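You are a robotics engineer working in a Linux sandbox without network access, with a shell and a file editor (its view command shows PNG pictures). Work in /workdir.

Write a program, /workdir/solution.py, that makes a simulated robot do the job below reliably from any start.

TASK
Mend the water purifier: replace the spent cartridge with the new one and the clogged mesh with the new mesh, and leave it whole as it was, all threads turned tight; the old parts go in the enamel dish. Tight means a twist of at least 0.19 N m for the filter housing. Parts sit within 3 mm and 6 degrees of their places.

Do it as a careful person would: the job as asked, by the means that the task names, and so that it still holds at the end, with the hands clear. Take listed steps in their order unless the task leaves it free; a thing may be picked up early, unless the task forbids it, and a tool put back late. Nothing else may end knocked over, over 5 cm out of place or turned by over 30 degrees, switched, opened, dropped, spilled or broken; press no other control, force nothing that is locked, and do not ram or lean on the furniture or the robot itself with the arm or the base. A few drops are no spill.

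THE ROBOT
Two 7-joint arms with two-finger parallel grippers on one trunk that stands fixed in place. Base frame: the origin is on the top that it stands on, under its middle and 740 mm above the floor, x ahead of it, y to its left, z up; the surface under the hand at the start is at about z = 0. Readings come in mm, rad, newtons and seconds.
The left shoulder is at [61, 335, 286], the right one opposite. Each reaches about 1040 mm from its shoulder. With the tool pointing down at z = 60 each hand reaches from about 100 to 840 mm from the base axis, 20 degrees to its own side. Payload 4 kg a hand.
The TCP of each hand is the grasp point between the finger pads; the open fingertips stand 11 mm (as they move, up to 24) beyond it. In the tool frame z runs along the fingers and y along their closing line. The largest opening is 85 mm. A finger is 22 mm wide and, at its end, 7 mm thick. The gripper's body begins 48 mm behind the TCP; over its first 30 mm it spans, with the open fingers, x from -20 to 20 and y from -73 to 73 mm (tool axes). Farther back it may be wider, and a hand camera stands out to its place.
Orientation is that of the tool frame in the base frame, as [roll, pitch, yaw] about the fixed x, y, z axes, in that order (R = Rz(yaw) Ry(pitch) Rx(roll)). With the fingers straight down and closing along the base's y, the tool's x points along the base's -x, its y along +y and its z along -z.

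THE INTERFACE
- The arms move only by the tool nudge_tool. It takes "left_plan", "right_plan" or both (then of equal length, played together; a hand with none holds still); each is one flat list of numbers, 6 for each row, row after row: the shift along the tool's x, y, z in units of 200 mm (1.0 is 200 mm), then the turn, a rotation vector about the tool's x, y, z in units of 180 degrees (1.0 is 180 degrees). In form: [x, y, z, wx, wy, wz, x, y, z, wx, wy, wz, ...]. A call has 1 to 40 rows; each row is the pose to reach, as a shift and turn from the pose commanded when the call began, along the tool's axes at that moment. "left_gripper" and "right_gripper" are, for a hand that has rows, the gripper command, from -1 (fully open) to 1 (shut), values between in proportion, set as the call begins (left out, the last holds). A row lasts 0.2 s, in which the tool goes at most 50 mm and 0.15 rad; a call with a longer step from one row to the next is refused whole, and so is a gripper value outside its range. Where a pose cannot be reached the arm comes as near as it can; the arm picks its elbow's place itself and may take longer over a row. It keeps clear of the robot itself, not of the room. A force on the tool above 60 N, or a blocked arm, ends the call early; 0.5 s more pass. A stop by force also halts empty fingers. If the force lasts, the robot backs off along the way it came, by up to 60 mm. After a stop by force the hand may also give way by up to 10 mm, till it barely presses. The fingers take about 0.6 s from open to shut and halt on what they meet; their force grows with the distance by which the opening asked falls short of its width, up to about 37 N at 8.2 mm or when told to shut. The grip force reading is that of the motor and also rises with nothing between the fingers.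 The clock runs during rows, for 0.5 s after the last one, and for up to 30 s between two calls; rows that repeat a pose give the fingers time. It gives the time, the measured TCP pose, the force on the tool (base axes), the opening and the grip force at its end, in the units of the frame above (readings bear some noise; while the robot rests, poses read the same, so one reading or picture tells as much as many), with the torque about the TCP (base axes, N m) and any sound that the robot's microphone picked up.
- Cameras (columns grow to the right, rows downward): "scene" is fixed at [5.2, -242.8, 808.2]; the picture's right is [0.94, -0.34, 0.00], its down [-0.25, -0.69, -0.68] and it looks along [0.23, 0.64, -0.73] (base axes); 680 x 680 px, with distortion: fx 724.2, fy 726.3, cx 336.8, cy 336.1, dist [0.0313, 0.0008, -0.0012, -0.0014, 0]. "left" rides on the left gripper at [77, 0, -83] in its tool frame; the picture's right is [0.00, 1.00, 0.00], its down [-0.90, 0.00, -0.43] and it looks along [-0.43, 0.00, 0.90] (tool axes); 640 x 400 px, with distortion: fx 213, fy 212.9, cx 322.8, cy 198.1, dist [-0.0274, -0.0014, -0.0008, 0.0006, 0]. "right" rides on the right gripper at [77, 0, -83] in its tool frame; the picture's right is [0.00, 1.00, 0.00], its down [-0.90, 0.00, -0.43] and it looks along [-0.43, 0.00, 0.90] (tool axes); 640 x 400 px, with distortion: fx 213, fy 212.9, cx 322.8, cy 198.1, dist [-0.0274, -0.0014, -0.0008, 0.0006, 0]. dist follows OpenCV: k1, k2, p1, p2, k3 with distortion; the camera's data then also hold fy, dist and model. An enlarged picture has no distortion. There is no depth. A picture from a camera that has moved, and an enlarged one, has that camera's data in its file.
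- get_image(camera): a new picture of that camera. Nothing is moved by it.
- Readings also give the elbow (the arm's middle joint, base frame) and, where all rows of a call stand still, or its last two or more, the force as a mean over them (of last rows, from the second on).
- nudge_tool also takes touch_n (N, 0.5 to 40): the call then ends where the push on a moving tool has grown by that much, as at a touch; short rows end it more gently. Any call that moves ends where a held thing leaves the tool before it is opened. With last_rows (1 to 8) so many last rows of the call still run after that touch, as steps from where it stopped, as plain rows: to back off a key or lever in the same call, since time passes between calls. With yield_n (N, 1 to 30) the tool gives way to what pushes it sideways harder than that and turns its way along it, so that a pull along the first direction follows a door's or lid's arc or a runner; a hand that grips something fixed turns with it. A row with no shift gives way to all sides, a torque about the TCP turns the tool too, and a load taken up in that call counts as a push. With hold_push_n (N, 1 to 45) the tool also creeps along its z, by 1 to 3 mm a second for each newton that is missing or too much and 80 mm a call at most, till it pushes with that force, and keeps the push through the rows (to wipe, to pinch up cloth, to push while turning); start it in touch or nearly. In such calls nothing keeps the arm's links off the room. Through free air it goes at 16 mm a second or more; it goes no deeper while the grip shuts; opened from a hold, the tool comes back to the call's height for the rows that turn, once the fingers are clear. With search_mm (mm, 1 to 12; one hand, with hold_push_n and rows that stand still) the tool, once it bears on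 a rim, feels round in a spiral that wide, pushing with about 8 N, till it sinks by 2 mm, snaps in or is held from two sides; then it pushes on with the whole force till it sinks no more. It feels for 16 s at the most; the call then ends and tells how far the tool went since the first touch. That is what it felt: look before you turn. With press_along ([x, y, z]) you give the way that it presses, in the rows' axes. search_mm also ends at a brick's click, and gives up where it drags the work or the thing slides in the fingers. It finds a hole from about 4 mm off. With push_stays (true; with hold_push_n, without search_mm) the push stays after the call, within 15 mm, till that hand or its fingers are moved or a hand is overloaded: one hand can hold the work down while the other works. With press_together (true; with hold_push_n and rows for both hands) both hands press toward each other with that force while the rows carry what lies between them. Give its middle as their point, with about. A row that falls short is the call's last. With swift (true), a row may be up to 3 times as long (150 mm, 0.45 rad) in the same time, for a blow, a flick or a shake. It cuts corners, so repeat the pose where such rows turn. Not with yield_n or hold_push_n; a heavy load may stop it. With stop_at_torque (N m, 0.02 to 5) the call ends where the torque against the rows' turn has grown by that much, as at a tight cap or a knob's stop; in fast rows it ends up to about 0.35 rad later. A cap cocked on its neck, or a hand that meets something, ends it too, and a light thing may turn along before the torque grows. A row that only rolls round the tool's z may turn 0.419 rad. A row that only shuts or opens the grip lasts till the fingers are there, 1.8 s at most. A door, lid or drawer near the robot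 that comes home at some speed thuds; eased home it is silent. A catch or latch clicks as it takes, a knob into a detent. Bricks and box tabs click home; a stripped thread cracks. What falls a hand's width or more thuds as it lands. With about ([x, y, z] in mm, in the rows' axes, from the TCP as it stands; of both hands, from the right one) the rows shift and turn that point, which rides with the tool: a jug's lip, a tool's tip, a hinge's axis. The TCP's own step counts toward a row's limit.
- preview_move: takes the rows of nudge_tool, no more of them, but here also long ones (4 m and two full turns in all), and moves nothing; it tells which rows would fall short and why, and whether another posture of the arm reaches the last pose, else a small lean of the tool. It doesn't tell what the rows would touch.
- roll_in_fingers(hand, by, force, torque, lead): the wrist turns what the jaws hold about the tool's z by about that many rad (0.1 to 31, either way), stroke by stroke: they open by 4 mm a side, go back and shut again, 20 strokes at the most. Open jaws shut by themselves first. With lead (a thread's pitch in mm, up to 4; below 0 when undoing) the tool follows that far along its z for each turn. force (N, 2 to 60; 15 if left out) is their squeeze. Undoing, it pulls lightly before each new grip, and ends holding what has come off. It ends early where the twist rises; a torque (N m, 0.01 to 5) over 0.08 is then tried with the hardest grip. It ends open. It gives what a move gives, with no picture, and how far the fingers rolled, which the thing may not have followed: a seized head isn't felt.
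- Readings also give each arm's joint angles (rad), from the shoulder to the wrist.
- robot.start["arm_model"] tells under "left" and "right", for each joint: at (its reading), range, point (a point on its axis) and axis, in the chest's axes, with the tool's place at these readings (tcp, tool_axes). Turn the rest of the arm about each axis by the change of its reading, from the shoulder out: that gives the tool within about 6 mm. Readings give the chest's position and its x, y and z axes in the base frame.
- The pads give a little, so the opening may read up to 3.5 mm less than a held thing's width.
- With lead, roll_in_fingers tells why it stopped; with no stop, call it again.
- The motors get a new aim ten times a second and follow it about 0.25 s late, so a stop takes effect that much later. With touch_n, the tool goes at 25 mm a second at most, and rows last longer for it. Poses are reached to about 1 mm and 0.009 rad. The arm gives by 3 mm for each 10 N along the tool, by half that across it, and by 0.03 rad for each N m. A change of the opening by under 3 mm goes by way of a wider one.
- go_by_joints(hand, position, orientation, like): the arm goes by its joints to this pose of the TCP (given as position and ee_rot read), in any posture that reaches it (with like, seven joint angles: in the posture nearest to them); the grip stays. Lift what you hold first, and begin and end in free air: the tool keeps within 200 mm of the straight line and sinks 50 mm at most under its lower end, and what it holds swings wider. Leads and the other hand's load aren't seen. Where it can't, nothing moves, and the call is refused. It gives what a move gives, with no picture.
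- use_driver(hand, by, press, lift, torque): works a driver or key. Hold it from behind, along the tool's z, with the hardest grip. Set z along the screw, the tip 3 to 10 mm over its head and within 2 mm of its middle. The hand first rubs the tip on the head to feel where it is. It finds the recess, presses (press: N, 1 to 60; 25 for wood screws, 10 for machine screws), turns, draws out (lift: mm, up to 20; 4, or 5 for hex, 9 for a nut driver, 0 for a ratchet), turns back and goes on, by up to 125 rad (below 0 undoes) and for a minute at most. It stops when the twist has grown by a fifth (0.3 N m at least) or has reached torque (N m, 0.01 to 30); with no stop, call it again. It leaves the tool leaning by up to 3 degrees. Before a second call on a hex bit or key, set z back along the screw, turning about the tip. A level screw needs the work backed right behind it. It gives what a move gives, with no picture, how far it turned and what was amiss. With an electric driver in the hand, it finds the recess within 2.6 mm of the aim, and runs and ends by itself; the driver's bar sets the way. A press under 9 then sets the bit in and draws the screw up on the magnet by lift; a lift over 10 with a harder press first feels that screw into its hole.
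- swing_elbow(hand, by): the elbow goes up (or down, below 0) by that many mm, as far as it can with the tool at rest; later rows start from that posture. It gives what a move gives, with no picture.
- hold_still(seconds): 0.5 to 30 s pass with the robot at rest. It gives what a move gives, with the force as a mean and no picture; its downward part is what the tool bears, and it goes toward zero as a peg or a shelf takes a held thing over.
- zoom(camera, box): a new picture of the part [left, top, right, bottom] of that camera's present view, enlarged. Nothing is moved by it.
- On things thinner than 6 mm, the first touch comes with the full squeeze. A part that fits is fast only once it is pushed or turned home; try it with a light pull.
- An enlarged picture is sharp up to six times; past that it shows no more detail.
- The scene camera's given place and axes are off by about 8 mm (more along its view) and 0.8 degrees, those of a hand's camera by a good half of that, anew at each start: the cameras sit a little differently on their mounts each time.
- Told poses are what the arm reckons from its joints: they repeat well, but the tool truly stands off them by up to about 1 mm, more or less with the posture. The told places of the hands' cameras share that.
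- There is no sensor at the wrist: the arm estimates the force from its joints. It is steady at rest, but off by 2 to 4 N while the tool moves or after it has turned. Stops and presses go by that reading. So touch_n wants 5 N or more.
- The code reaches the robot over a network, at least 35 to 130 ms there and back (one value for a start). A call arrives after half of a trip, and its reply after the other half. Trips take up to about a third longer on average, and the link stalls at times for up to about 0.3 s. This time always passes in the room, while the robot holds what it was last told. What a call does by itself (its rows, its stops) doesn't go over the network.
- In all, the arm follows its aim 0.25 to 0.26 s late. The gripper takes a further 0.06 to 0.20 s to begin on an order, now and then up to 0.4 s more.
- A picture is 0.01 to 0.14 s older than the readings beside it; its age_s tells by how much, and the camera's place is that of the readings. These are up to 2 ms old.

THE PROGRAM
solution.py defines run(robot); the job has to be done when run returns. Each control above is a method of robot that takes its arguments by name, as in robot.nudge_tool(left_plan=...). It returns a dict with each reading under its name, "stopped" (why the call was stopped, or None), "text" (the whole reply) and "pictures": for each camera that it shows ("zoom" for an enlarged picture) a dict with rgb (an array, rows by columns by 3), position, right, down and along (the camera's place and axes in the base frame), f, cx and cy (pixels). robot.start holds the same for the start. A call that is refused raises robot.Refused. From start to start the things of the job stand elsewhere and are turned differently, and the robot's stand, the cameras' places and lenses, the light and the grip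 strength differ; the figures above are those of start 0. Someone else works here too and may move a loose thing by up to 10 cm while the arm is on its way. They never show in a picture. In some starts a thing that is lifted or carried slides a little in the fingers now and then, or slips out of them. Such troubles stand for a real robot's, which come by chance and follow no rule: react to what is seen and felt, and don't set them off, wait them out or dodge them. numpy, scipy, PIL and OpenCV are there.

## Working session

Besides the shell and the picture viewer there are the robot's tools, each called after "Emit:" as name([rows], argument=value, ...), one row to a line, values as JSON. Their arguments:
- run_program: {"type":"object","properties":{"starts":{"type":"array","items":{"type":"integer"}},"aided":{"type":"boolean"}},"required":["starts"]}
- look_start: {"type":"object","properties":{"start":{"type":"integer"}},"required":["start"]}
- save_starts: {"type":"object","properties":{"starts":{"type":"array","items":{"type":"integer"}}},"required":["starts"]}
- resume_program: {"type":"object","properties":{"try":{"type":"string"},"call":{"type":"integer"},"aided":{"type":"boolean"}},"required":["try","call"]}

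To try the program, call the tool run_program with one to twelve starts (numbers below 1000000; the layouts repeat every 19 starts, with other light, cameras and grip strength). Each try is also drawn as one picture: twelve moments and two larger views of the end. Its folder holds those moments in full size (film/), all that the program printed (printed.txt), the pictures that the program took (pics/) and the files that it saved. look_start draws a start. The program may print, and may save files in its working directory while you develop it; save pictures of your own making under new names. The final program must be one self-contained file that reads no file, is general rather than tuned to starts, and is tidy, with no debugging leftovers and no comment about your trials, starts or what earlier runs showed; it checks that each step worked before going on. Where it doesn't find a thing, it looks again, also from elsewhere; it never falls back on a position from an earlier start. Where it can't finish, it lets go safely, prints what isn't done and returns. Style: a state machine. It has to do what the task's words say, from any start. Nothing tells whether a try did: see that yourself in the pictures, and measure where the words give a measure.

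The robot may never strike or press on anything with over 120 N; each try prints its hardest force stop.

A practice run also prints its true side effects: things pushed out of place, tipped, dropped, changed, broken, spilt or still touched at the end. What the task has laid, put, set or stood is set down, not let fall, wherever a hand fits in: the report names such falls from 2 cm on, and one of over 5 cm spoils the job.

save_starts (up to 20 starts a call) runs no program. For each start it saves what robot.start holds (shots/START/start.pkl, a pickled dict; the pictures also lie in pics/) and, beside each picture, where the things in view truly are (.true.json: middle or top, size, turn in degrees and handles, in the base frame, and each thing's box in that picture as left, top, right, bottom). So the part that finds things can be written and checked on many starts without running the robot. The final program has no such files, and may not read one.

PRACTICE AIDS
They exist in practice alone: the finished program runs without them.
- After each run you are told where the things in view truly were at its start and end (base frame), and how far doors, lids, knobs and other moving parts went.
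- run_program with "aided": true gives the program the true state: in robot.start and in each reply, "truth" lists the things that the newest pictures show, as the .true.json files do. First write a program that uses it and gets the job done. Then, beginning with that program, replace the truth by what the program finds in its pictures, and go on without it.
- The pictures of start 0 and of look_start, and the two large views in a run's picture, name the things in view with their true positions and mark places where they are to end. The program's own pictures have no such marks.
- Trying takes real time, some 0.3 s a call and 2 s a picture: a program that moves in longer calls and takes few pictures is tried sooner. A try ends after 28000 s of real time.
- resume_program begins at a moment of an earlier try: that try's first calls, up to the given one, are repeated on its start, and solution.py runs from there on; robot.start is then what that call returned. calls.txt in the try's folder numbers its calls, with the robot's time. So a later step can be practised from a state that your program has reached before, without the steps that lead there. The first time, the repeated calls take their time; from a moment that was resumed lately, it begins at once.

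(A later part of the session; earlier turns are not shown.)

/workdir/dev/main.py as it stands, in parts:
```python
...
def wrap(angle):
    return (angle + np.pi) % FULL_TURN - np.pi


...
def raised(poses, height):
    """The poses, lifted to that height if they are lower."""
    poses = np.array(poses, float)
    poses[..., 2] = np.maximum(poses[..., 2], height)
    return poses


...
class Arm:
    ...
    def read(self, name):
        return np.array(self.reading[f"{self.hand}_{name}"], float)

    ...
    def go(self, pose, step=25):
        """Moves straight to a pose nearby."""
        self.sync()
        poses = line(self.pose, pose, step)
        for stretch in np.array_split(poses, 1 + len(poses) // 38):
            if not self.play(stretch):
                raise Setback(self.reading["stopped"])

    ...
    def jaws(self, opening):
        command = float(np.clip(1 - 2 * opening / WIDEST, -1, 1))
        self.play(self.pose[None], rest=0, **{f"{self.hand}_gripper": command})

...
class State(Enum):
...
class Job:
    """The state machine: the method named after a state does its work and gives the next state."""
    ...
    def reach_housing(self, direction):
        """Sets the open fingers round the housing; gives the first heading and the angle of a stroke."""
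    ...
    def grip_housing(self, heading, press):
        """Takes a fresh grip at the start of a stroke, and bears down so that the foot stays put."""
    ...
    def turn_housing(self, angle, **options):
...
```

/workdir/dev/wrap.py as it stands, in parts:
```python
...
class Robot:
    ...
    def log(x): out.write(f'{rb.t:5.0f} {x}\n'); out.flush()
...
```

```bash
cd /workdir; cat dev/src/d_room.py
```

```text
# ---------------------------------------------------------------- the table and what is on it

SHUT_HEIGHT = 30
ENOUGH_EDGES = 0.37
ENOUGH_COLOUR = 0.15
TABLE_AREA = np.array([[-120, -620], [700, 620]])


class Table:
    """Where the things are, as far as the camera has told.

    An unknown thing has not been seen yet, a missing one has to be looked for, and a confirmed
    one has just been found where it was thought to be.
    """

    def __init__(self, stand):
        self.stand, self.wall, self.leaflet = stand, make_wall(), make_leaflet()
        self.foot, self.neck = make_foot(), make_neck()
        self.dish = make_tray("enamel dish", WHITE, 180, 30)
        self.tray = make_tray("blue tray", TRAY_BLUE, 170, 12)
        self.housing, self.retainer = make_housing(), make_retainer()
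        self.cartridge = make_cartridge("new cartridge", CAP_BLUE, PLEATS)
        self.mesh = make_mesh("new mesh", GREEN, WIRE)
        self.worn = [make_cartridge("spent cartridge", SLATE, RUST), make_mesh("clogged mesh", OLIVE, RUST)]
        self.wanted = [self.cartridge, self.mesh, self.retainer, self.housing]
        self.mounted, self.held, self.overviews = [], None, []
        for part in (*self.worn, self.retainer):
            self.mount(part, part.seat)
        self.mount(self.housing, SHUT_HEIGHT)
        self.unknown = {group[0] for group in self.groups()}
        self.missing, self.confirmed = {self.foot, self.leaflet}, set()

    def mount(self, part, height):
        part.place, part.axes = self.foot.world(height * UP), self.foot.axes
        if part not in self.mounted:
            self.mounted.append(part)

    def unmount(self, part):
        if part in self.mounted:
            self.mounted.remove(part)

    def miss(self, thing):
        self.unmount(thing)
        self.missing.add(thing)
        raise Setback(f"the {thing.name} is not where it was")

    @property
    def purifier(self):
        return [self.foot, self.neck, *self.mounted]

    @property
    def stack_top(self):
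        return max(thing.place[2] + thing.high[2] for thing in self.purifier[1:])

    @property
    def loose(self):
        return [part for part in self.wanted + self.worn if part not in self.mounted and part is not self.held]

    def groups(self):
        return [self.purifier] + [[thing] for thing in (self.leaflet, self.dish, self.tray, *self.loose)]

    def located(self, thing):
        return thing not in self.unknown and thing not in self.missing

    def screens(self, skip=()):
        things = [thing for group in self.groups() if self.located(group[0]) for thing in group]
        return [thing for thing in (self.stand, *things, self.held) if thing and thing not in skip]

    def gap(self, points, skip=()):
        things = [thing for group in self.groups() if group[0] not in self.unknown for thing in group]
        things += [self.stand] + [self.wall] * (self.leaflet in things)
        return np.min([thing.gap(points) for thing in things if thing not in skip], 0)

    def floor(self, places):
        """The places, set on whatever bears a part there."""
        places = places * [1, 1, 0]
        for thing, height, margin in ((self.tray, 4, -3), (self.dish, 4, -3), (self.foot, 30, -8)):
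            if self.located(thing):
                places[..., 2] = np.where(thing.covers(places, margin), height, places[..., 2])
        return places

    def in_dish(self, part):
        return part in self.loose and self.dish.covers(part.world(part.corners), 3).all() and part.middle[2] < 65

    def bare(self, places):
        """Whether the overviews show an empty surface at each place and round it."""
        points = self.floor(places[:, None] + np.vstack([loop(radius, 0, count=8) for radius in (15, 45)]))
        shown = [view.likeness(colour)[view.pixels(points)] for view in self.overviews for colour in (WOOD, TRAY_BLUE)]
        return (np.max(shown, 0) > 0.6).all(1)

    def options(self, thing, reach, fallen):
        """The poses, as (places, axes), in which to look for a thing within reach of its last place."""
        low, high = TABLE_AREA
        if thing not in self.unknown:
            low, high = np.maximum(low, thing.middle[:2] - reach), np.minimum(high, thing.middle[:2] + reach)
        step = 4.5 if isinstance(thing, Part) else 14 if thing is self.leaflet else 9
        places = grid(np.arange(low[0], high[0], step), np.arange(low[1], high[1], step), 0)
        yaws = np.arange(24) * FULL_TURN / 24
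        if not isinstance(thing, Part):
            for other in filter(self.located, (self.foot, self.leaflet, self.dish, self.tray)):
                places = places[~other.covers(places, 25)]
            return [(places, turned(yaw)) for yaw in (yaws[:12] if thing in (self.dish, self.tray) else yaws)]
        places, girth = self.floor(places), min(thing.radius, thing.height / 2)
        places = places[self.gap(places + girth * UP, self.missing) > girth - 12]
        if not fallen:
            return [(places, np.eye(3))]
        places = np.vstack([places, self.foot.world(grid(0, 0, self.stack_top - np.array([0, 5, 10])))])
        attitudes = [turned(yaw, tilt) for tilt in thing.rests for yaw in (yaws if 0 < tilt < np.pi else [0.0])]
        seats = self.foot.world(grid(0, 0, np.arange(thing.seat, max(thing.seat + 1, self.stack_top), 4)))
        return [(seats, np.eye(3))] + [(places - thing.sole(axes), axes) for axes in attitudes]

    def find(self, views, reach=np.inf, fallen=False, least_edges=ENOUGH_EDGES):
        """Looks in the views for the missing things."""
        for group in self.groups():
            first, before, middle = group[0], Body(group), group[0].middle
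            if first in self.missing:
                edges, colours = search(
                    group, views, self.screens(), self.options(first, reach, fallen), fallen and isinstance(first, Part))
                if edges < least_edges or colours < ENOUGH_COLOUR:
                    before.put(np.zeros(6))
                    continue
                if fallen and apart(first.middle, middle) < 8:
                    self.confirmed.add(first)
                self.missing.discard(first)
                self.unknown.discard(first)

    def refresh(self, views):
        """Follows up the things that wide views show well; tells whether any of them is gone."""
        missed = len(self.missing)
        for group in self.groups():
            first, body, screens = group[0], Body(group, group[0].middle), self.screens(group)
            if not self.located(first) or first in self.confirmed:
                continue
            good = [view for view in views if view.grain(first.middle) < 2 and Outline(view, group, screens).share > 0.55]
            if good and fit(body, good, screens, (3, 3, 0, 0, 0, 0.03)) < (ENOUGH_EDGES if first in self.loose else 0.5):
                body.put(np.zeros(6))
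                self.missing.add(first)
        return len(self.missing) > missed

    def measure_purifier(self, view):
        """Measures where the purifier stands, and checks that its topmost part is still on it."""
        body, top = Body(self.purifier), self.mounted[-1:]
        if fit(body, [view], self.screens(), (6, 6, 0, 0, 0, 0.01)) < ENOUGH_EDGES:
            body.put(np.zeros(6))
            self.miss(top[0] if top and self.foot in self.confirmed else self.foot)
        if top and agreement(top, [view], self.screens(top))[0] < 0.28:
            self.miss(top[0])

    def measure(self, part, view):
        """Measures a part that stands upright or, if that fits clearly worse, one that leans or lies."""
        before, results = Body([part]), []
        if abs(part.axes[2, 2]) > 0.98:
            axes = np.diag([1, np.sign(part.axes[2, 2]), np.sign(part.axes[2, 2])])
            part.place, part.axes = part.middle - axes[:, 2] * part.height / 2, axes
            span = (7, 7, 0.5 if part in self.mounted else 4, 0, 0, 0)
            results.append((fit(Body([part]), [view], self.screens(), span), 0.1, Body([part])))
        if not results or results[0][0] < 0.6:
            before.put(np.zeros(6))
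            body = Body([part], part.middle, part.axes)
            results.append((fit(body, [view], self.screens(), (7, 7, 7, 0.15, 0.15, 0)), 0, Body([part])))
        quality, _, best = max(results, key=lambda result: result[0] + result[1])
        (before if quality < ENOUGH_EDGES else best).put(np.zeros(6))
        if quality < ENOUGH_EDGES:
            self.miss(part)


# ---------------------------------------------------------------- planning

CARRY_HEIGHT = 158
LEANS = np.arange(-12, 13) * 0.25
MOST_LEAN = 1.6
HEADINGS = np.arange(32) * FULL_TURN / 32
PLAY = 17
SHOVE = 55
PALM = grid((-28, 0, 28), (-15, 15), -46)

# A grip's lean is that of the tool when the part in it is upright. A delivery is final if its spot
# is where the part belongs, and its tilt is the part's when it is let go.
Grip = namedtuple("Grip", "cost handle lean pose")
Delivery = namedtuple("Delivery", "cost final spot tilt pose")


class Hold:
    """How a part sits in the fingers: its width there, and its origin and axes in the tool frame."""

    def __init__(self, part, width, place, axes):
        self.part, self.width = part, width
        self.offset, self.axes = axes.T @ (part.place - place), axes.T @ part.axes
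        if part.reversible and self.height < part.height / 5:
            self.offset, self.axes = self.offset + part.height * self.axes[:, 2], self.axes * [1, -1, -1]

    @property
    def height(self):
        """How far up the part the TCP is."""
        return -self.offset @ self.axes[:, 2]

    @property
    def lean(self):
        """The lean of the tool at which the part is upright."""
        return np.arctan2(-self.axes[0, 2], -self.axes[2, 2])

    @property
    def suits_fitting(self):
        """Whether the fingers are out of the way, and the camera sees the part from the side."""
        return self.height > self.part.handle.height - 10 and -0.35 < self.lean < 1.15

    def follow(self, place, axes):
        self.part.place, self.part.axes = place + axes @ self.offset, axes @ self.axes

    def poses(self, spots, headings, tilt):
        """The poses of the tool that set the part on the spots with that tilt."""
        poses = np.c_[spots, headings, np.full(len(spots), wrap(self.lean + tilt))]
        return shifted(poses, -tool_axes(poses) @ self.offset - turned(poses[:, 3]) @ self.part.sole(turned(0.0, tilt)))

    def balls(self):
        return np.c_[self.part.skin @ self.axes.T + self.offset, np.zeros(len(self.part.skin))]


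class Planner:
    """Chooses poses and ways that are within reach, clear of the things, and not yet tried in vain."""

    def __init__(self, arm, table):
        self.arm, self.table, self.tried = arm, table, []

    def clearance(self, poses, balls, skip=()):
        points = poses[:, None, :3] + balls[:, :3] @ np.swapaxes(tool_axes(poses), 1, 2)
        over_floor = points[..., 2] - self.table.floor(points)[..., 2] - balls[:, 3]
        return np.minimum(self.table.gap(points, skip) - balls[:, 3], 3 * over_floor).min(1)

    def cost(self, poses, balls, skip=()):
        """What speaks against each pose: infinite if it is out of reach or too near to something."""
        ease, cost = self.arm.ease(poses), np.full(len(poses), np.inf)
        good = (ease > 0) & (abs(poses[:, 4]) < MOST_LEAN)
        if good.any():
            room = np.minimum(self.clearance(poses[good], balls, skip), 35)
            cost[good] = np.where(room > 1.5, 2 * (1 - room / 35) ** 2 + np.maximum(5 - room, 0) / 2, np.inf)
        for tried in self.tried:
            cost += 2 * (unlike(poses, tried) < 1)
        return cost + (1 - ease) ** 2 + 0.02 * self.arm.posture(poses)[:, 6] ** 2 + 0.75 * poses[:, 4] ** 2

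    def route(self, goal, hold=None, then=()):
        """A clear way to the goal from which the arm can go on to further poses, or None."""
        arm = self.arm
        arm.sync()
        balls = hand_balls(arm.opening)
        if hold:
            balls = np.vstack([balls, hold.balls()])
        start = arm.pose
        needed = min(15, self.clearance(np.array([start, goal]), balls).min() - 2)
        for height in [0, *np.arange(max(start[2], goal[2]), 400, 40)]:
            up, over = raised(start, height), raised(goal, height)
            legs = [arm.swing(up, over)]
            if up[2] > start[2]:
                legs = [line(start, up), up] + legs
            if over[2] > goal[2]:
                legs = legs + [over, line(over, goal)]
            way = np.vstack(legs)
            if arm.ease(way).min() > min(0, arm.ease(start)) - 0.1 and self.clearance(way, balls).min() > needed \
                    and arm.can_follow(np.vstack([way, *then])):
                return way
        return None

    def grip_poses(self, part, handle, lean):
        """The poses that take the part by the handle so that it is upright when the tool has that lean."""
        axis, tip = part.axes[:, 2], fingertip(handle.width)
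        headings = np.r_[HEADINGS, bearing(axis), bearing(axis) + np.pi]
        headings = headings[abs(toward(headings + np.pi / 2) @ axis) < 0.02]
        leans = wrap(lean + np.arctan2(toward(headings) @ axis, axis[2]))
        poses = np.c_[np.tile(part.world(handle.height * UP), (len(leans), 1)), headings, leans]

        def overreach(height, angle):
            return tip + (11 * abs(np.sin(angle)) - height) / np.maximum(np.cos(angle), 0.01)

        over_floor = np.minimum(poses[:, 2] - self.table.floor(poses[:, :3])[:, 2] - 4, handle.depth)
        back = np.maximum(overreach(over_floor, leans), max(overreach(handle.height - handle.ledge, lean), 0))
        from_below = np.isfinite(handle.ledge) and np.cos(lean) < 0
        return shifted(poses, -back[:, None] * tool_axes(poses)[..., 2])[(back < tip + 0.5) & (not from_below)]

    @staticmethod
    def over(poses, part):
        return raised(poses, max(CARRY_HEIGHT + 22, part.top + 50))

    @staticmethod
    def outlooks(poses, spots):
        """For poses that set a part on the spots: those above, and those aside that show the spots."""
        above = shifted(poses, (CARRY_HEIGHT - spots[:, 2:]) * UP)
        return above, shifted(above, -np.clip(55 - 130 * poses[:, 4:], 0, 80) * toward(poses[:, 3]))

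    def spots(self, part, final):
        """The places where the part may be set down, and what speaks against each."""
        table = self.table
        if not final:
            spots = table.floor(table.foot.place + grid(np.arange(-360, 361, 18), np.arange(-360, 361, 18), 0))
            spots = spots[table.bare(spots) & ~table.dish.covers(spots) & (spots[:, 0] > 60) & (spots[:, 2] < 10)]
            cost = apart(spots, table.foot.place) / 300 + np.maximum(1 - table.gap(spots + 90 * UP, [part]) / 110, 0) * 3
            poses = np.c_[spots + (part.handle.height + 10) * UP, bearing(spots - self.arm.shoulder), np.zeros(len(spots))]
            for stage in (poses, *self.outlooks(poses, spots)):
                cost += np.where(self.arm.ease(stage) > 0, (1 - self.arm.ease(stage)) / 2, 9)
            for other in table.loose:
                cost += (other is not part) * np.maximum(1 - apart(spots, other.middle) / 170, 0) * 3
        elif part in table.worn:
            local = grid((-52, -40, -25, 0, 25, 40, 52), (-36, -18, 0, 18, 36), 0)
            spots = table.floor(table.dish.world(local))
            cost = apart(abs(local), np.array([40, 0])) / 30 - apart(spots, self.arm.shoulder) / 400
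        else:
            return table.foot.world(part.seat * UP)[None], np.zeros(1)
        room = np.min([table.gap(spots + height * UP, [part]) for height in (6, 25, 70)], 0) - part.radius
        cost, best = cost + np.maximum(1 - room / 30, 0), []
        for i in np.argsort(cost):
            if len(best) < 16 and room[i] > 10 and (apart(spots[best], spots[i]) > (15 if final else 30)).all():
                best.append(i)
        return spots[best], cost[best] - cost[best].min(initial=np.inf)

    def deliveries(self, hold, targets):
        """The ways to set the part down on the targets {final: (spots, costs)}, the better kinds first."""
        part, table = hold.part, self.table
        tilts = {*part.rests, *[0.5, 1.0] * bool(part.height < part.radius)} - {np.pi}
        tilts = sorted(tilts | {-tilt for tilt in tilts}, key=lambda tilt: (abs(tilt), tilt))
        balls = hand_balls(hold.width + PLAY)
        for final, (places, place_costs) in targets.items():
            fitting = final and part in table.wanted
            which, headings = grid(np.arange(len(places)), HEADINGS).T
            spots, skip = places[which.astype(int)], [part] + table.mounted * fitting
            for tilt in [0] * bool(hold.suits_fitting) if fitting else tilts:
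                poses = hold.poses(spots, headings, tilt)
                costs = [self.cost(stage, balls, skip) for stage in (poses, *self.outlooks(poses, spots))]
                if tilt:
                    costs.append(self.cost(shifted(poses, 8 * UP), hold.balls(), skip))
                if abs(tilt) > 1.5 and not final:
                    costs.append(self.cost(np.c_[poses[:, :4], np.full(len(poses), 0.7 * np.sign(tilt))], balls, skip))
                cost = place_costs[which.astype(int)] + np.max(costs, 0) + (abs(tilt) / 3 if final else 4 + 2 * abs(tilt))
                for i in np.argsort(cost)[:min(np.isfinite(cost).sum(), 25)]:
                    yield Delivery(cost[i], final, spots[i], tilt, poses[i])

    def targets(self, part, due):
        return {final: self.spots(part, final) for final in ([True, False] if due else [False])}

    def grips(self, part):
        """The grips for which the hand has room, in lists of those that hold the part alike."""
        mounted = self.table.mounted
        handles = part.handles[:1] if part in mounted else part.handles
        if part.axes[2, 2] < 0.9:
            handles = handles + [handle._replace(depth=5) for handle in handles]
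        for rank, handle in enumerate(handles):
            balls = hand_balls(handle.width + PLAY)
            skip = [part] + mounted * bool(rank == 0 and apart(part.middle, self.table.foot.place) < 15)
            for lean in LEANS:
                poses = self.grip_poses(part, handle, lean)
                if len(poses) and part.gap(poses[0, :3] + PALM @ tool_axes(poses[0]).T).min() > 2:
                    costs = np.maximum(self.cost(poses, balls, skip), self.cost(self.over(poses, part), balls, skip))
                    costs += (rank + max(-lean, 0)) / 3
                    yield [Grip(costs[i], handle, lean, poses[i]) for i in np.argsort(costs) if np.isfinite(costs[i])]

    def pick(self, part, due):
        """The best grip on the part that also serves to set it down, and the way to above it."""
        targets, grips = self.targets(part, due), []
        for alike in sorted(filter(None, self.grips(part)), key=lambda alike: alike[0].cost):
            cost, handle, _, pose = alike[0]
            if sum(grip.cost < cost + 1 for grip in grips) > 12:
                break
            onward = next(self.deliveries(Hold(part, handle.width, pose[:3], tool_axes(pose)), targets), None)
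            grips += [grip._replace(cost=grip.cost + onward.cost) for grip in alike if onward]
        for grip in sorted(grips, key=lambda grip: grip.cost)[:40]:
            way = self.route(self.over(grip.pose, part), then=[grip.pose])
            if way is not None:
                return grip, way
        return None, None

    def shove(self, part):
        """The poses between which the shut fingers shove a hemmed-in part toward open space, and the way."""
        table, balls, choices = self.table, hand_balls(0), []
        skin, attitudes = part.world(part.skin), grid(HEADINGS[::2], (-0.7, -0.35, 0, 0.35, 0.7))
        for direction in toward(bearing(part.axes[:, 2]) + HEADINGS[::2]):
            gaps = [table.gap(skin + 2 * UP + length * direction, [part]).min() for length in np.linspace(0, SHOVE, 4)]
            behind = part.middle + direction * (((skin - part.middle) @ direction).min() - 18)
            tip = np.r_[behind[:2], max(part.bottom, table.floor(behind)[2]) + min(14, part.top - part.bottom - 10)]
            starts = np.c_[np.tile(tip, (len(attitudes), 1)), attitudes]
            starts = shifted(starts, -fingertip(0) * tool_axes(starts)[..., 2])
            stages = [shifted(starts, length * direction) for length in np.linspace(0, SHOVE + 10, 4)]
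            costs = [self.cost(stage, balls, [part]) for stage in stages]
            costs += [self.cost(stage, balls) for stage in (starts, self.over(starts, part))]
            goal = part.middle + SHOVE * direction
            room = min(table.gap(goal + grid(0, 0, (0, 60)), [part]).min(), goal[0] - TABLE_AREA[0, 0] - 80, 90)
            if min(gaps) > min(gaps[0], 2) - 3 and room > 0:
                choices += zip(np.max(costs, 0) - room / 12, starts, stages[-1])
        for cost, start, end in sorted(choices, key=lambda choice: choice[0])[:30]:
            way = self.route(self.over(start, part), then=[start, end]) if np.isfinite(cost) else None
            if way is not None:
                return start, end, way
        table.missing.add(part)
        raise Setback(f"the {part.name} is out of reach")

    def deliver(self, hold, due):
        """The best delivery of the held part, and the way to a pose that shows its spot."""
        for delivery in self.deliveries(hold, self.targets(hold.part, due)):
            above, aside = self.outlooks(delivery.pose[None], delivery.spot[None])
            way = self.route(aside[0], hold, then=[above, delivery.pose])
            if way is not None:
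                return delivery, way
        raise Setback(f"no place for the {hold.part.name} is within reach")

    def strokes(self, direction):
        """The widest stroke that the upright hand can make on the housing, and the way to its start."""
        housing, balls = self.table.housing, hand_balls(WIDEST)
        turns = np.arange(-16, 17) * 0.15
        poses = grid(*housing.world(housing.handle.height * UP), bearing(housing.place - self.arm.shoulder) + turns, 0)
        free = (self.clearance(poses, balls, self.table.mounted) > 12) & (self.arm.ease(poses) > 0)
        for count in (26, 22, 18, 14, 10, 7):
            starts = [i for i in range(len(turns) - count) if free[i:i + count + 1].all()]
            for i in sorted(starts, key=lambda i: abs(turns[i] + turns[i + count]))[::3]:
                stroke = poses[i:i + count + 1][::direction]
                way = self.route(self.over(stroke[0], housing), then=stroke)
                if way is not None:
                    return stroke[0, 3], count * 0.15, way
        raise Setback("the hand has no room to turn the housing")
```

```bash
cd /workdir; for s in 107 113; do echo == $s; awk '/== TIGHTEN/{f=1} f' runs/019_start$s/log.txt | cut -c1-150 | tail -n +20 | head -90; done
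```

```text
== 107
  649   #425 nudge {plan:21} [260.9,58.8,138.0] h3.047 l0.002 F[0.1,-1.0,0.0] Tz-0.13 w77.5 q3 -0.14 
  650   #426 nudge {plan:3} [260.2,59.4,137.2] h3.044 l0.002 F[0.4,-1.0,0.1] Tz-0.24 w77.5 q3 -0.14 
  651   #427 nudge {plan:3} [261.4,59.2,137.3] h3.044 l-0.005 F[0.4,-1.0,-0.1] Tz-0.29 w77.5 q3 -0.14 
  652   #428 nudge {plan:3} [260.5,59.3,137.1] h3.044 l0.002 F[0.8,-1.1,-0.4] Tz-0.18 w77.5 q3 -0.14 
  654   #429 nudge {plan:1,gripper:1.0} [260.5,59.2,137.3] h3.044 l0.003 F[0.6,-0.9,-0.4] Tz-0.19 w60.0 q3 -0.14 
  655   #430 nudge {plan:1} [260.5,59.2,137.3] h3.044 l0.003 F[0.1,-1.9,3.7] Tz-0.17 w60.0 q3 -0.14 
  661   #431 nudge {plan:23,stop_at_torque:0.6} [262.5,58.0,135.3] h-0.859 l-0.007 F[-0.3,-1.2,4.5] Tz0.12 w60.0 q3 0.90 
  663   #432 nudge {plan:1,gripper:-0.81} [262.5,57.9,135.2] h-0.859 l-0.007 F[-2.3,1.4,0.1] Tz0.03 w77.2 q3 0.90 
  668   #433 nudge {plan:21} [261.1,59.2,136.2] h3.040 l0.005 F[-1.4,-0.2,0.1] Tz0.04 w77.2 q3 -0.16 
  669   #434 nudge {plan:3} [260.5,58.9,135.1] h3.039 l-0.005 F[-1.7,-0.5,0.1] Tz0.1 w77.2 q3 -0.17 
  670   #435 nudge {plan:1,gripper:1.0} [260.5,59.3,135.2] h3.040 l-0.006 F[-2.2,-0.5,0.2] Tz0.13 w60.5 q3 -0.17 
  671   #436 nudge {plan:1} [260.5,59.3,135.1] h3.040 l-0.006 F[-2.9,-1.7,4.4] Tz0.14 w60.5 q3 -0.17 
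  676   #437 nudge {plan:23,stop_at_torque:0.6} [262.7,58.1,133.0] h-0.857 l-0.000 F[2.9,-1.3,3.7] Tz0.03 w60.5 q3 0.89 
  678   #438 nudge {plan:1,gripper:-0.81} [262.7,58.1,132.9] h-0.857 l-0.000 F[-0.1,0.5,-0.6] Tz0.0 w77.5 q3 0.89 
  682   #439 nudge {plan:21} [260.7,58.6,134.5] h3.047 l0.002 F[1.5,1.8,0.4] Tz-0.31 w77.5 q3 -0.17 
  684   #440 nudge {plan:3} [260.4,59.0,133.0] h3.042 l-0.009 F[1.7,1.3,0.6] Tz-0.3 w77.5 q3 -0.17 
  685   #441 nudge {plan:1,gripper:1.0} [260.6,59.5,133.0] h3.042 l-0.009 F[1.7,1.2,0.5] Tz-0.28 w59.5 q3 -0.17 
  686   #442 nudge {plan:1} [260.6,59.5,133.0] h3.042 l-0.009 F[0.9,-0.2,4.5] Tz-0.31 w59.5 q3 -0.17 
  695   #443 nudge {plan:23,stop_at_torque:0.6} [262.9,58.2,131.1] h-0.859 l0.000 F[1.9,-4.2,3.6] Tz0.43 w59.5 q3 0.89 
  696   #444 nudge {plan:1,gripper:-0.81} [262.9,58.2,131.1] h-0.859 l0.000 F[-1.5,-0.4,-1.2] Tz0.41 w77.2 q3 0.89 
  701   #445 nudge {plan:21} [260.5,59.5,132.2] h3.046 l-0.005 F[-0.6,0.4,0.4] Tz0.22 w77.2 q3 -0.18 
  702   #446 nudge {plan:3} [260.4,59.6,132.2] h3.042 l-0.005 F[-0.5,0.3,0.1] Tz0.27 w77.2 q3 -0.18 
  704   #447 nudge {plan:3} [261.3,58.8,130.8] h3.033 l0.005 F[-0.7,0.1,0.2] Tz0.25 w77.2 q3 -0.18 
  705   #448 nudge {plan:3} [260.0,58.7,131.7] h3.049 l0.003 F[-0.0,-0.2,0.3] Tz0.41 w77.2 q3 -0.18 
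  706   #449 nudge {plan:1,gripper:1.0} [260.4,59.8,131.9] h3.049 l-0.002 F[0.1,1.8,0.2] Tz0.26 w60.5 q3 -0.19 
  707   #450 nudge {plan:1} [260.4,59.8,131.9] h3.049 l-0.002 F[-0.1,1.6,4.0] Tz0.3 w60.5 q3 -0.19 
  710   #451 nudge {plan:14,stop_at_torque:0.6} [263.7,60.3,130.8] h0.801 l-0.014 F[0.9,2.5,1.2] Tz-0.03 w60.5 q3 0.43 
  712   #452 nudge {plan:1,gripper:-0.81} [263.7,60.3,130.7] h0.801 l-0.012 F[-3.2,0.0,-1.4] Tz-0.06 w77.5 q3 0.43 
  715   #453 nudge {plan:12} [260.7,59.0,131.7] h3.053 l-0.000 F[-0.6,-0.1,0.7] Tz0.03 w77.5 q3 -0.18 
  716   #454 nudge {plan:3} [260.3,58.6,130.7] h3.042 l-0.002 F[-0.2,0.3,1.2] Tz0.2 w77.5 q3 -0.18 
  717   #455 nudge {plan:3} [260.4,58.7,130.8] h3.042 l-0.002 F[-0.3,0.3,1.1] Tz0.2 w77.5 q3 -0.18 
  718   #456 nudge {plan:3} [261.6,59.8,129.5] h3.042 l0.000 F[-0.4,-0.1,0.5] Tz0.18 w77.5 q3 -0.18 
  720   #457 nudge {plan:1,gripper:1.0} [261.4,59.2,130.0] h3.042 l0.007 F[-0.6,-1.9,0.8] Tz0.15 w60.5 q3 -0.17 
  721   #458 nudge {plan:1} [261.4,59.2,130.0] h3.042 l0.007 F[-1.7,-4.8,8.8] Tz0.17 w60.5 q3 -0.17 
  722   #459 nudge {plan:5} [261.4,59.3,129.9] h2.943 l0.007 F[-2.0,-2.5,8.4] Tz0.14 w60.5 q3 -0.15 
  724   #460 nudge {plan:5} [261.4,59.4,129.8] h2.843 l0.007 F[-1.3,-3.3,8.0] Tz-0.05 w60.5 q3 -0.13 
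  725   #461 nudge {plan:5} [261.5,59.6,129.8] h2.745 l0.007 F[-2.3,-2.9,7.9] Tz0.02 w60.5 q3 -0.10 
  727   #462 nudge {plan:5} [261.5,59.7,129.7] h2.642 l0.007 F[-2.3,-3.6,7.2] Tz0.04 w60.5 q3 -0.08 
  728   #463 nudge {plan:5} [261.6,59.6,129.4] h2.547 l0.007 F[-3.1,-4.3,7.6] Tz-0.03 w60.5 q3 -0.06 
  730   #464 nudge {plan:5} [261.7,59.7,129.3] h2.447 l0.005 F[-2.2,-2.8,5.5] Tz0.02 w60.5 q3 -0.03 
  731   #465 nudge {plan:5} [261.8,59.8,129.3] h2.347 l0.005 F[-2.5,-3.2,4.6] Tz0.11 w60.5 q3 0.02 
  733   #466 nudge {plan:5} [261.9,59.9,129.2] h2.253 l0.005 F[-3.6,-3.7,5.0] Tz0.27 w60.5 q3 0.04 
  734   #467 nudge {plan:5} [262.0,60.0,129.2] h2.156 l0.005 F[-1.2,-3.9,4.7] Tz0.28 w60.5 q3 0.07 
  736   #468 nudge {plan:5} [261.8,60.3,129.0] h2.053 l0.009 F[-0.2,-0.6,4.2] Tz0.39 w60.5 q3 0.09 
  738   #469 nudge {plan:5} [261.3,61.6,128.9] h1.958 l0.007 F[-2.1,0.9,3.9] Tz0.31 w60.5 q3 0.12 
  739   #470 nudge {plan:5} [261.7,61.5,128.8] h1.855 l-0.000 F[-1.2,0.9,3.3] Tz0.39 w59.5 q3 0.14 
  741   #471 nudge {plan:5} [262.1,60.9,128.6] h1.759 l0.005 F[0.4,1.4,2.7] Tz0.42 w60.0 q3 0.16 
  742   #472 nudge {plan:5} [262.3,60.4,128.3] h1.658 l0.002 F[0.9,0.8,2.2] Tz0.48 w60.5 q3 0.19 
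  744   #473 nudge {plan:5} [262.8,60.9,128.3] h1.552 l-0.000 F[-0.0,0.6,3.1] Tz0.38 w60.5 q3 0.21 
  745   #474 nudge {plan:5} [263.8,60.8,128.2] h1.449 l0.000 F[2.2,0.7,1.6] Tz0.31 w60.0 q3 0.24 
  747   #475 nudge {plan:5} [264.2,59.4,128.1] h1.354 l0.003 F[3.3,-1.3,1.8] Tz0.39 w59.5 q3 0.29 
  748   #476 nudge {plan:5} [265.2,59.1,128.1] h1.244 l0.003 F[2.8,-1.3,2.1] Tz0.21 w59.5 q3 0.31 
  750   #477 nudge {plan:5} [266.5,58.5,128.1] h1.141 l0.005 F[5.2,-3.0,3.2] Tz0.26 w58.8 q3 0.34 
  752   #478 nudge {plan:5} [264.5,59.7,128.1] h1.049 l0.004 F[3.6,-0.4,3.1] Tz0.38 w58.5 q3 0.36 
  753   #479 nudge {plan:5} [267.4,59.5,128.6] h0.943 l0.002 F[7.1,-2.0,3.7] Tz0.11 w56.5 q3 0.39 
  755   #480 nudge {plan:5} [266.8,61.2,129.1] h0.836 l-0.007 F[6.3,-0.2,3.8] Tz0.15 w53.2 q3 0.41 
  757   #481 nudge {plan:5} [267.7,59.9,129.7] h0.740 l-0.005 F[7.4,-1.1,4.7] Tz0.27 w50.5 q3 0.44 
  758   #482 nudge {plan:5} [265.9,62.3,129.6] h0.639 l-0.005 F[5.1,2.7,3.0] Tz0.1 w8.5 q3 0.48 
  760   #483 nudge {plan:5} [268.5,61.2,129.7] h0.538 l-0.002 F[6.2,1.0,3.5] Tz-0.19 w0.0 q3 0.51 {'stopped': 'stopped in row 5 (right hand): the held
  760 !! SETBACK stopped in row 5 (right hand): the held thing left the tool; the commanded pose is now the measured one
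  760 == RECOVER filter housing (after call 483, real 1380s cpu 144s 312MB)
  762   #484 hold_ {seconds:1} [268.6,61.2,129.8] h0.538 l-0.005 F[-0.6,0.4,-1.1] Tz-0.21 w0.0 q3 0.51 
  763   #485 nudge {plan:1,gripper:-0.34} [267.1,60.8,129.9] h0.536 l-0.009 F[-2.5,-0.6,-2.1] Tz-0.03 w56.8 q3 0.51 
  765   #486 nudge {plan:6} [268.7,61.3,208.4] h0.536 l-0.004 F[-2.3,-0.9,-2.4] Tz-0.03 w56.8 q3 0.54 
  765 == TIGHTEN filter housing (after call 486, real 1387s cpu 144s 312MB)
  766   #487 nudge {plan:1,gripper:-0.81} [268.7,61.3,208.4] h0.544 l-0.003 F[-2.1,-0.2,-2.5] Tz-0.01 w76.8 q3 0.54 
  770   #489 nudge {plan:21} [260.8,59.3,203.4] h3.042 l-0.000 F[-0.5,0.7,-0.1] Tz0.02 w76.8 q3 -0.04 
  770 s163 refresh v109 q0.10 d[0.1,0.5,0.0] purifier [260.9,59.6,0.0] yaw-151.2 err[31.5,14.8,0.0] tilt0 yaw-166 | filter housing err[28.9,20.6,0.0] 
  770 s164 refresh v109 q0.82 d[0.0,0.2,0.0] enamel dish [388.0,228.7,0.0] yaw40.7 err[-2.0,-0.3,-0.5] tilt0 yaw-140
  770 s165 refresh v109 q0.69 d[-0.4,-0.1,0.0] spent cartridge [463.6,220.3,22.9] ax[-0.552,0.834,0.000] err[-2.3,-1.6,-0.1] tilt90
  770 s166 refresh v109 q0.63 d[-0.0,0.4,0.0] clogged mesh [359.1,202.3,3.2] ax[0.000,0.000,1.000] err[-0.9,0.3,-0.8] tilt0
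  770 !! SETBACK things have been moved
  770 == RECOVER filter housing (after call 490, real 1393s cpu 145s 312MB)
  772   #491 hold_ {seconds:1} [260.7,59.4,203.5] h3.040 l-0.000 F[-0.4,0.6,-0.2] Tz0.05 w76.8 q3 -0.04 
  773   #492 nudge {plan:1,gripper:-1.0} [260.7,59.4,203.5] h3.040 l-0.000 F[-0.4,0.5,-0.2] Tz0.04 w85.2 q3 -0.04 
  775   #493 nudge {plan:3} [260.5,59.2,208.0] h3.040 l-0.000 F[-0.2,0.4,-0.7] Tz-0.03 w85.2 q3 -0.04 
  775 == SURVEY filter housing (after call 493, real 1395s cpu 145s 312MB)
  776   #495 nudge {plan:6} [184.9,-50.7,270.1] h2.449 l-0.000 F[-0.2,0.5,-0.7] Tz-0.08 w85.2 q3 -0.00 
  779   #498 nudge {plan:9} [129.2,102.3,269.9] h1.419 l-0.000 F[-2.0,-0.7,-1.0] Tz-0.01 w85.2 q3 0.06 
  781   #501 nudge {plan:8} [346.8,0.5,270.0] h0.854 l-0.002 F[-3.3,-0.2,-1.2] Tz-0.09 w85.2 q3 0.29 
  784   #504 nudge {plan:9} [290.2,165.3,269.8] h-0.167 l0.000 F[-1.9,-1.4,-1.2] Tz-0.1 w85.2 q3 0.47 
  786   #505 go_by {} [290.9,164.2,269.8] h-0.167 l0.000 F[-2.3,-0.5,-2.2] Tz-0.02 w85.2 q3 -0.00 
  786 s167 SEARCH 4 views to v113 q[0.77,0.75] 6s purifier [230.8,39.3,0.0] yaw-165.4 err[-0.9,-1.2,0.0] tilt0 yaw-166
  786 s168 refresh v113 q0.77 d[0.0,-0.0,0.0] purifier [230.8,39.3,0.0] yaw-165.4 err[-0.9,-1.2,0.0] tilt0 yaw-166 | filter housing err[-1.2,0.3,-0.0]
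  786 s169 refresh v113 q0.81 d[0.5,-0.6,0.0] enamel dish [388.5,228.1,0.0] yaw40.6 err[-1.5,-0.9,-0.5] tilt0 yaw-140
  786 s170 refresh v113 q0.77 d[1.0,2.1,0.0] blue tray [103.1,-100.0,0.0] yaw44.9 err[4.1,6.0,-0.5] tilt0 yaw-135
  786 s171 refresh v113 q0.57 d[1.0,1.4,0.0] spent cartridge [464.6,221.7,22.9] ax[-0.550,0.835,0.000] err[-1.2,-0.1,-0.1] tilt90
  786 s172 refresh v113 q0.62 d[-0.2,0.2,0.0] clogged mesh [358.9,202.5,3.2] ax[0.000,0.000,1.000] err[-1.1,0.5,-0.8] tilt0
  786 == TIGHTEN filter housing (after call 506, real 1424s cpu 152s 312MB)
  794   #507 nudge {plan:1,gripper:-0.81} [290.8,164.4,269.7] h-0.167 l0.000 F[-2.3,-0.6,-1.7] Tz-0.03 w77.2 q3 0.00 
== 113
  807   #519 nudge {plan:3} [229.0,224.1,136.8] h-3.061 l-0.000 F[-0.7,-0.2,-0.5] Tz-0.04 w77.2 q3 -0.39 
  809   #520 nudge {plan:1,gripper:1.0} [229.1,225.2,137.3] h-3.061 l-0.000 F[-0.0,1.8,0.3] Tz-0.02 w60.5 q3 -0.39 
  809   #521 nudge {plan:1} [229.1,225.2,137.3] h-3.061 l-0.000 F[-0.4,2.1,3.1] Tz-0.02 w60.5 q3 -0.39 
  814   #522 nudge {plan:23,stop_at_torque:0.6} [230.1,225.0,136.0] h-0.677 l0.005 F[-0.4,3.8,5.6] Tz-0.65 w60.5 q3 0.56 
  816   #523 nudge {plan:1,gripper:-0.81} [230.1,225.0,135.9] h-0.677 l0.005 F[-1.5,2.7,1.2] Tz-0.74 w77.5 q3 0.56 
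  821   #524 nudge {plan:21} [228.6,224.6,136.2] h-3.061 l-0.002 F[0.4,-0.4,-0.8] Tz0.1 w77.5 q3 -0.40 
  822   #525 nudge {plan:3} [229.4,224.7,135.0] h-3.061 l-0.002 F[0.7,0.1,0.0] Tz0.01 w77.5 q3 -0.40 
  823   #526 nudge {plan:3} [228.6,223.7,136.2] h-3.061 l-0.004 F[-0.0,0.6,-0.9] Tz-0.05 w77.5 q3 -0.40 
  824   #527 nudge {plan:3} [228.5,224.7,135.0] h-3.053 l0.007 F[0.0,-0.4,-0.8] Tz-0.07 w77.5 q3 -0.40 
  826   #528 nudge {plan:1,gripper:1.0} [228.3,225.4,135.4] h-3.053 l0.007 F[-0.3,2.0,-1.2] Tz-0.07 w59.8 q3 -0.40 
  826   #529 nudge {plan:1} [228.3,225.4,135.4] h-3.053 l0.007 F[-0.7,2.6,1.4] Tz-0.1 w59.8 q3 -0.40 
  831   #530 nudge {plan:23,stop_at_torque:0.6} [230.3,225.2,134.0] h-0.674 l-0.003 F[2.9,3.4,5.9] Tz-0.45 w59.8 q3 0.56 
  833   #531 nudge {plan:1,gripper:-0.81} [230.4,225.2,133.9] h-0.674 l-0.003 F[0.6,1.4,2.8] Tz-0.52 w77.2 q3 0.55 
  838   #532 nudge {plan:21} [229.2,224.3,133.8] h-3.053 l0.007 F[1.1,-0.1,0.4] Tz0.17 w77.2 q3 -0.41 
  839   #533 nudge {plan:3} [228.4,224.7,133.8] h-3.063 l-0.003 F[1.3,-0.5,0.7] Tz-0.02 w77.2 q3 -0.41 
  840   #534 nudge {plan:3} [228.1,223.7,132.9] h-3.054 l-0.004 F[1.6,-0.4,1.4] Tz0.14 w77.2 q3 -0.41 
  841   #535 nudge {plan:3} [229.2,224.7,134.0] h-3.063 l0.005 F[0.5,-0.2,0.8] Tz0.1 w77.2 q3 -0.41 
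  843   #536 nudge {plan:1,gripper:1.0} [229.1,225.7,134.3] h-3.063 l0.007 F[0.8,1.3,1.0] Tz0.08 w59.8 q3 -0.41 
  844   #537 nudge {plan:1} [229.1,225.7,134.3] h-3.063 l0.007 F[0.7,1.2,4.5] Tz0.07 w59.8 q3 -0.41 
  849   #538 nudge {plan:23,stop_at_torque:0.6} [229.9,225.5,133.1] h-0.675 l-0.002 F[-0.6,4.2,6.1] Tz-0.5 w59.8 q3 0.54 
  850   #539 nudge {plan:1,gripper:-0.81} [229.9,225.5,133.0] h-0.675 l-0.002 F[-2.3,2.4,1.9] Tz-0.55 w77.2 q3 0.54 
  855   #540 nudge {plan:21} [229.0,224.6,132.9] h-3.056 l0.003 F[0.5,0.1,1.4] Tz0.21 w77.2 q3 -0.42 
  856   #541 nudge {plan:3} [229.1,224.0,131.7] h-3.061 l0.005 F[0.2,0.2,0.1] Tz0.23 w77.2 q3 -0.41 
  857   #542 nudge {plan:3} [228.8,224.3,131.0] h-3.062 l-0.002 F[0.8,-0.6,2.0] Tz-0.11 w77.2 q3 -0.42 
  859   #543 nudge {plan:1,gripper:1.0} [228.7,225.5,131.9] h-3.061 l-0.002 F[0.7,0.9,1.2] Tz0.06 w60.5 q3 -0.42 
  860   #544 nudge {plan:1} [228.7,225.5,131.9] h-3.061 l-0.002 F[0.5,0.8,3.8] Tz0.05 w60.5 q3 -0.42 
  863   #545 nudge {plan:14,stop_at_torque:0.6} [230.1,226.5,130.9] h0.974 l-0.009 F[1.4,6.5,4.0] Tz-0.63 w60.5 q3 0.13 
  864   #546 nudge {plan:1,gripper:-0.81} [230.2,226.5,130.8] h0.974 l-0.009 F[0.2,3.8,0.5] Tz-0.88 w77.5 q3 0.13 
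  867   #547 nudge {plan:12} [228.5,224.3,131.3] h-3.056 l-0.001 F[-1.5,0.9,-0.8] Tz-0.04 w77.5 q3 -0.44 
  868   #548 nudge {plan:3} [228.8,224.2,130.0] h-3.068 l-0.003 F[0.9,0.6,-0.0] Tz0.0 w77.5 q3 -0.43 
  870   #549 nudge {plan:1,gripper:1.0} [228.9,225.3,130.9] h-3.067 l-0.003 F[-0.1,2.8,0.1] Tz0.21 w60.5 q3 -0.43 
  871   #550 nudge {plan:1} [228.9,225.3,130.9] h-3.067 l-0.003 F[-0.5,1.3,6.3] Tz0.15 w60.5 q3 -0.43 
  872   #551 nudge {plan:5} [228.9,225.4,130.8] h3.117 l-0.003 F[-0.9,1.5,5.7] Tz0.15 w60.5 q3 -0.41 
  874   #552 nudge {plan:5} [228.9,225.5,130.8] h3.021 l-0.004 F[0.9,2.0,5.3] Tz0.09 w60.5 q3 -0.39 
  876   #553 nudge {plan:5} [228.9,225.7,130.8] h2.920 l-0.003 F[-0.3,0.4,5.1] Tz-0.03 w60.5 q3 -0.36 
  877   #554 nudge {plan:5} [228.9,225.8,130.7] h2.820 l-0.003 F[0.3,-0.2,5.2] Tz0.13 w60.5 q3 -0.34 
  879   #555 nudge {plan:5} [228.9,225.8,130.7] h2.718 l-0.002 F[-0.1,2.9,4.6] Tz-0.17 w60.5 q3 -0.32 
  880   #556 nudge {plan:5} [228.9,225.8,130.6] h2.622 l-0.002 F[-0.6,3.4,5.9] Tz-0.09 w60.5 q3 -0.29 
  882   #557 nudge {plan:5} [228.9,225.9,130.6] h2.522 l-0.002 F[0.7,3.6,5.7] Tz-0.19 w60.5 q3 -0.27 
  883   #558 nudge {plan:5} [229.0,226.0,130.6] h2.426 l-0.002 F[-0.4,2.6,4.7] Tz-0.13 w60.5 q3 -0.25 
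  885   #559 nudge {plan:5} [229.0,226.1,130.5] h2.327 l-0.002 F[-1.0,3.2,5.7] Tz0.04 w60.5 q3 -0.23 
  886   #560 nudge {plan:5} [229.1,226.2,130.5] h2.232 l-0.002 F[-0.3,4.0,4.4] Tz0.07 w60.5 q3 -0.20 
  888   #561 nudge {plan:5} [229.6,225.0,130.2] h2.142 l0.000 F[1.1,2.1,5.4] Tz0.31 w60.5 q3 -0.18 
  889   #562 nudge {plan:5} [229.6,225.8,129.8] h2.031 l-0.000 F[1.6,3.5,4.5] Tz0.2 w59.8 q3 -0.15 
  891   #563 nudge {plan:5} [229.7,225.4,129.6] h1.939 l0.002 F[0.7,3.0,3.8] Tz0.28 w59.5 q3 -0.13 
  892   #564 nudge {plan:5} [229.2,224.6,129.8] h1.839 l-0.000 F[1.5,2.7,5.6] Tz0.16 w59.8 q3 -0.11 
  894   #565 nudge {plan:5} [229.2,224.6,129.4] h1.742 l0.002 F[0.9,4.0,6.7] Tz0.35 w59.8 q3 -0.07 
  896   #566 nudge {plan:5} [229.2,224.5,128.7] h1.634 l0.005 F[0.2,1.8,5.1] Tz0.19 w60.5 q3 -0.04 
  897   #567 nudge {plan:5} [229.3,224.7,128.4] h1.531 l0.006 F[1.7,2.9,4.7] Tz0.06 w59.8 q3 -0.01 
  899   #568 nudge {plan:5} [229.6,224.4,128.2] h1.438 l0.002 F[2.0,2.0,5.2] Tz0.13 w59.5 q3 0.01 
  900   #569 nudge {plan:5} [229.3,224.0,127.8] h1.335 l0.002 F[1.6,3.0,4.6] Tz0.01 w59.8 q3 0.03 
  902   #570 nudge {plan:5} [228.6,224.1,127.6] h1.239 l0.007 F[0.1,3.3,4.4] Tz-0.08 w59.8 q3 0.05 
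  903   #571 nudge {plan:5} [228.7,224.2,127.4] h1.136 l0.005 F[-0.1,2.6,3.5] Tz-0.11 w59.8 q3 0.08 
  905   #572 nudge {plan:5} [228.9,224.0,127.3] h1.036 l0.004 F[-0.1,0.7,5.0] Tz0.16 w60.5 q3 0.10 
  906   #573 nudge {plan:5} [229.5,224.5,127.3] h0.933 l-0.000 F[0.6,1.7,4.6] Tz-0.16 w60.5 q3 0.13 
  908   #574 nudge {plan:5} [230.1,223.9,127.0] h0.831 l0.005 F[2.4,4.0,3.8] Tz-0.31 w59.8 q3 0.15 
  910   #575 nudge {plan:5} [229.9,223.1,126.9] h0.736 l0.005 F[1.6,1.4,5.0] Tz-0.02 w59.5 q3 0.17 
  911   #576 nudge {plan:5} [229.4,223.9,127.1] h0.635 l0.007 F[0.6,0.8,6.0] Tz-0.3 w59.8 q3 0.19 
  913   #577 nudge {plan:5} [228.7,224.0,126.9] h0.534 l0.009 F[-0.7,1.2,2.5] Tz-0.13 w59.8 q3 0.22 
  914   #578 nudge {plan:5} [227.5,223.7,126.9] h0.431 l0.005 F[-1.7,0.4,1.0] Tz-0.29 w59.8 q3 0.24 
  916   #579 nudge {plan:5} [227.9,224.1,126.9] h0.335 l0.005 F[-2.5,1.7,2.4] Tz-0.33 w59.8 q3 0.29 
  917   #580 nudge {plan:5} [229.9,223.8,127.1] h0.229 l0.005 F[0.6,1.1,1.1] Tz-0.36 w59.5 q3 0.31 
  919   #581 nudge {plan:5} [230.3,222.9,127.0] h0.129 l0.007 F[1.1,-0.2,2.8] Tz-0.07 w59.2 q3 0.33 
  920   #582 nudge {plan:5} [228.9,223.1,127.1] h0.028 l0.009 F[0.6,-0.4,3.5] Tz-0.3 w59.2 q3 0.36 
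  922   #583 nudge {plan:5} [231.3,221.6,127.5] h-0.078 l0.005 F[1.1,-3.8,4.3] Tz-0.32 w57.5 q3 0.38 
  924   #584 nudge {plan:5} [230.2,221.0,127.6] h-0.173 l0.003 F[0.3,-3.2,4.6] Tz-0.44 w56.8 q3 0.40 
  925   #585 nudge {plan:5} [233.3,220.5,128.4] h-0.279 l-0.004 F[2.8,-4.5,4.9] Tz-0.64 w53.0 q3 0.43 
  927   #586 nudge {plan:5} [236.0,222.3,129.2] h-0.391 l0.004 F[5.1,-2.1,5.0] Tz-0.61 w7.1 q3 0.45 
  928   #587 nudge {plan:5} [237.7,221.0,129.0] h-0.450 l0.009 F[1.7,1.0,-0.9] Tz-0.68 w0.0 q3 0.46 {'stopped': 'stopped in row 4 (right hand): the he
  928 !! SETBACK stopped in row 4 (right hand): the held thing left the tool; the commanded pose is now the measured one
  928 == RECOVER filter housing (after call 587, real 1617s cpu 152s 313MB)
  930   #588 hold_ {seconds:1} [237.7,221.0,129.0] h-0.450 l0.005 F[1.9,0.9,-0.5] Tz-0.64 w0.0 q3 0.46 
  931   #589 nudge {plan:1,gripper:-0.34} [236.0,221.7,129.1] h-0.452 l0.004 F[0.0,4.5,0.7] Tz-0.78 w57.5 q3 0.46 
  933   #590 nudge {plan:6} [238.3,221.3,208.3] h-0.452 l0.009 F[-1.4,1.5,1.0] Tz-0.65 w57.5 q3 0.48 
  933 == TIGHTEN filter housing (after call 590, real 1622s cpu 152s 313MB)
  934   #591 nudge {plan:1,gripper:-0.81} [238.2,221.3,208.2] h-0.452 l0.009 F[-1.1,1.2,1.1] Tz-0.74 w77.5 q3 0.48 
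  938   #593 nudge {plan:16} [234.0,221.1,206.0] h1.452 l0.003 F[-0.2,2.9,1.0] Tz-0.5 w77.5 q3 0.03 
  941   #594 nudge {plan:15} [228.1,223.7,203.9] h-3.054 l0.003 F[0.3,1.2,0.2] Tz0.08 w77.5 q3 -0.39 
  941 s189 refresh v128 q0.13 d[-1.0,4.6,0.0] purifier [227.7,228.9,0.0] yaw-148.7 err[31.9,-31.6,-0.0] tilt0 yaw147 | filter housing err[29.7,-9.1,-0
  941 s190 refresh v128 q0.78 d[-0.1,-0.2,0.0] enamel dish [460.1,296.1,0.0] yaw57.6 err[0.1,-1.9,-0.5] tilt0 yaw-122
  941 s191 refresh v128 q0.69 d[0.2,-0.4,0.0] blue tray [172.6,-32.6,0.0] yaw44.5 err[2.6,2.4,-0.5] tilt0 yaw-135
  941 s192 refresh v128 q0.74 d[0.0,-0.1,0.0] spent cartridge [481.6,331.0,4.9] ax[0.000,0.000,1.000] err[-0.4,-2.0,0.4] tilt0
  941 s193 refresh v128 q0.69 d[-0.5,-0.1,0.0] clogged mesh [438.0,262.4,3.4] ax[0.000,0.000,1.000] err[0.0,-1.6,-0.6] tilt0
  941 !! SETBACK things have been moved
  941 == RECOVER filter housing (after call 595, real 1628s cpu 153s 313MB)
  944   #596 hold_ {seconds:1} [228.1,223.8,204.1] h-3.056 l0.003 F[-0.1,0.5,0.3] Tz0.09 w77.5 q3 -0.39 
  945   #597 nudge {plan:1,gripper:-1.0} [228.1,223.8,204.1] h-3.056 l0.003 F[-0.5,0.5,0.1] Tz0.09 w85.3 q3 -0.39 
  946   #598 nudge {plan:3} [228.4,223.5,207.7] h-3.056 l0.003 F[-0.8,1.3,-2.2] Tz-0.14 w85.3 q3 -0.39 
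  946 == SURVEY filter housing (after call 598, real 1631s cpu 153s 313MB)
  948   #600 nudge {plan:6} [171.7,106.2,270.3] h2.618 l0.000 F[0.8,2.3,-1.1] Tz-0.22 w85.3 q3 -0.32 
```

```bash
cd /workdir; cp solution.py dev/stub_drops.py; cat > solution.py <<'EOF'
import sys, os
sys.path.insert(0, '/workdir/dev')
import wrap, numpy as np
M = wrap.M
def hook(job, rb, log):
    def unscrew(self):
        arm = self.arm
        def h(): 
            a = arm.axes; return np.arctan2(a[0,1], -a[1,1])
        def tr():
            r = rb.get_image(camera='scene')
            o, p = rb.truth['filter housing'], rb.truth['purifier foot']
            return f"housing yaw {o['yaw']} z {o['centre'][2]} foot {p['yaw']} {p['centre']} gf {arm.read('gripper_force')}"
        heading, sweep = self.reach_housing(-1)
        log('T0 ' + tr() + str(rb.truth['filter housing']))
        self.grip_housing(heading - 1.2, 5)
        self.turn_housing(1.2)
        log('T1 ' + tr())
        for i in range(10):
            self.grip_housing(heading, 5)
            h0, t0 = h(), arm.read('wrist_torque')[2]
            self.turn_housing(-0.15, step=0.05)
            h1, t1, f1 = h(), arm.read('wrist_torque')[2], arm.read('wrist_force')[2]
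            arm.jaws(77)
            h2, t2 = h(), arm.read('wrist_torque')[2]
            log(f'TT {i} lag {M.wrap(h1-h0+0.15)/.03:.2f} dT {t1-t0:.2f} | spring {M.wrap(h1-h2)/.03:.2f} dT {t1-t2:.2f} Fz {f1} ' + tr())
        arm.go(M.raised(arm.pose, 250))
        return M.State.END
    M.Job.unscrew = unscrew
def run(robot):
    wrap.run(robot, hook=hook)
EOF
```

```text
(no output)
```

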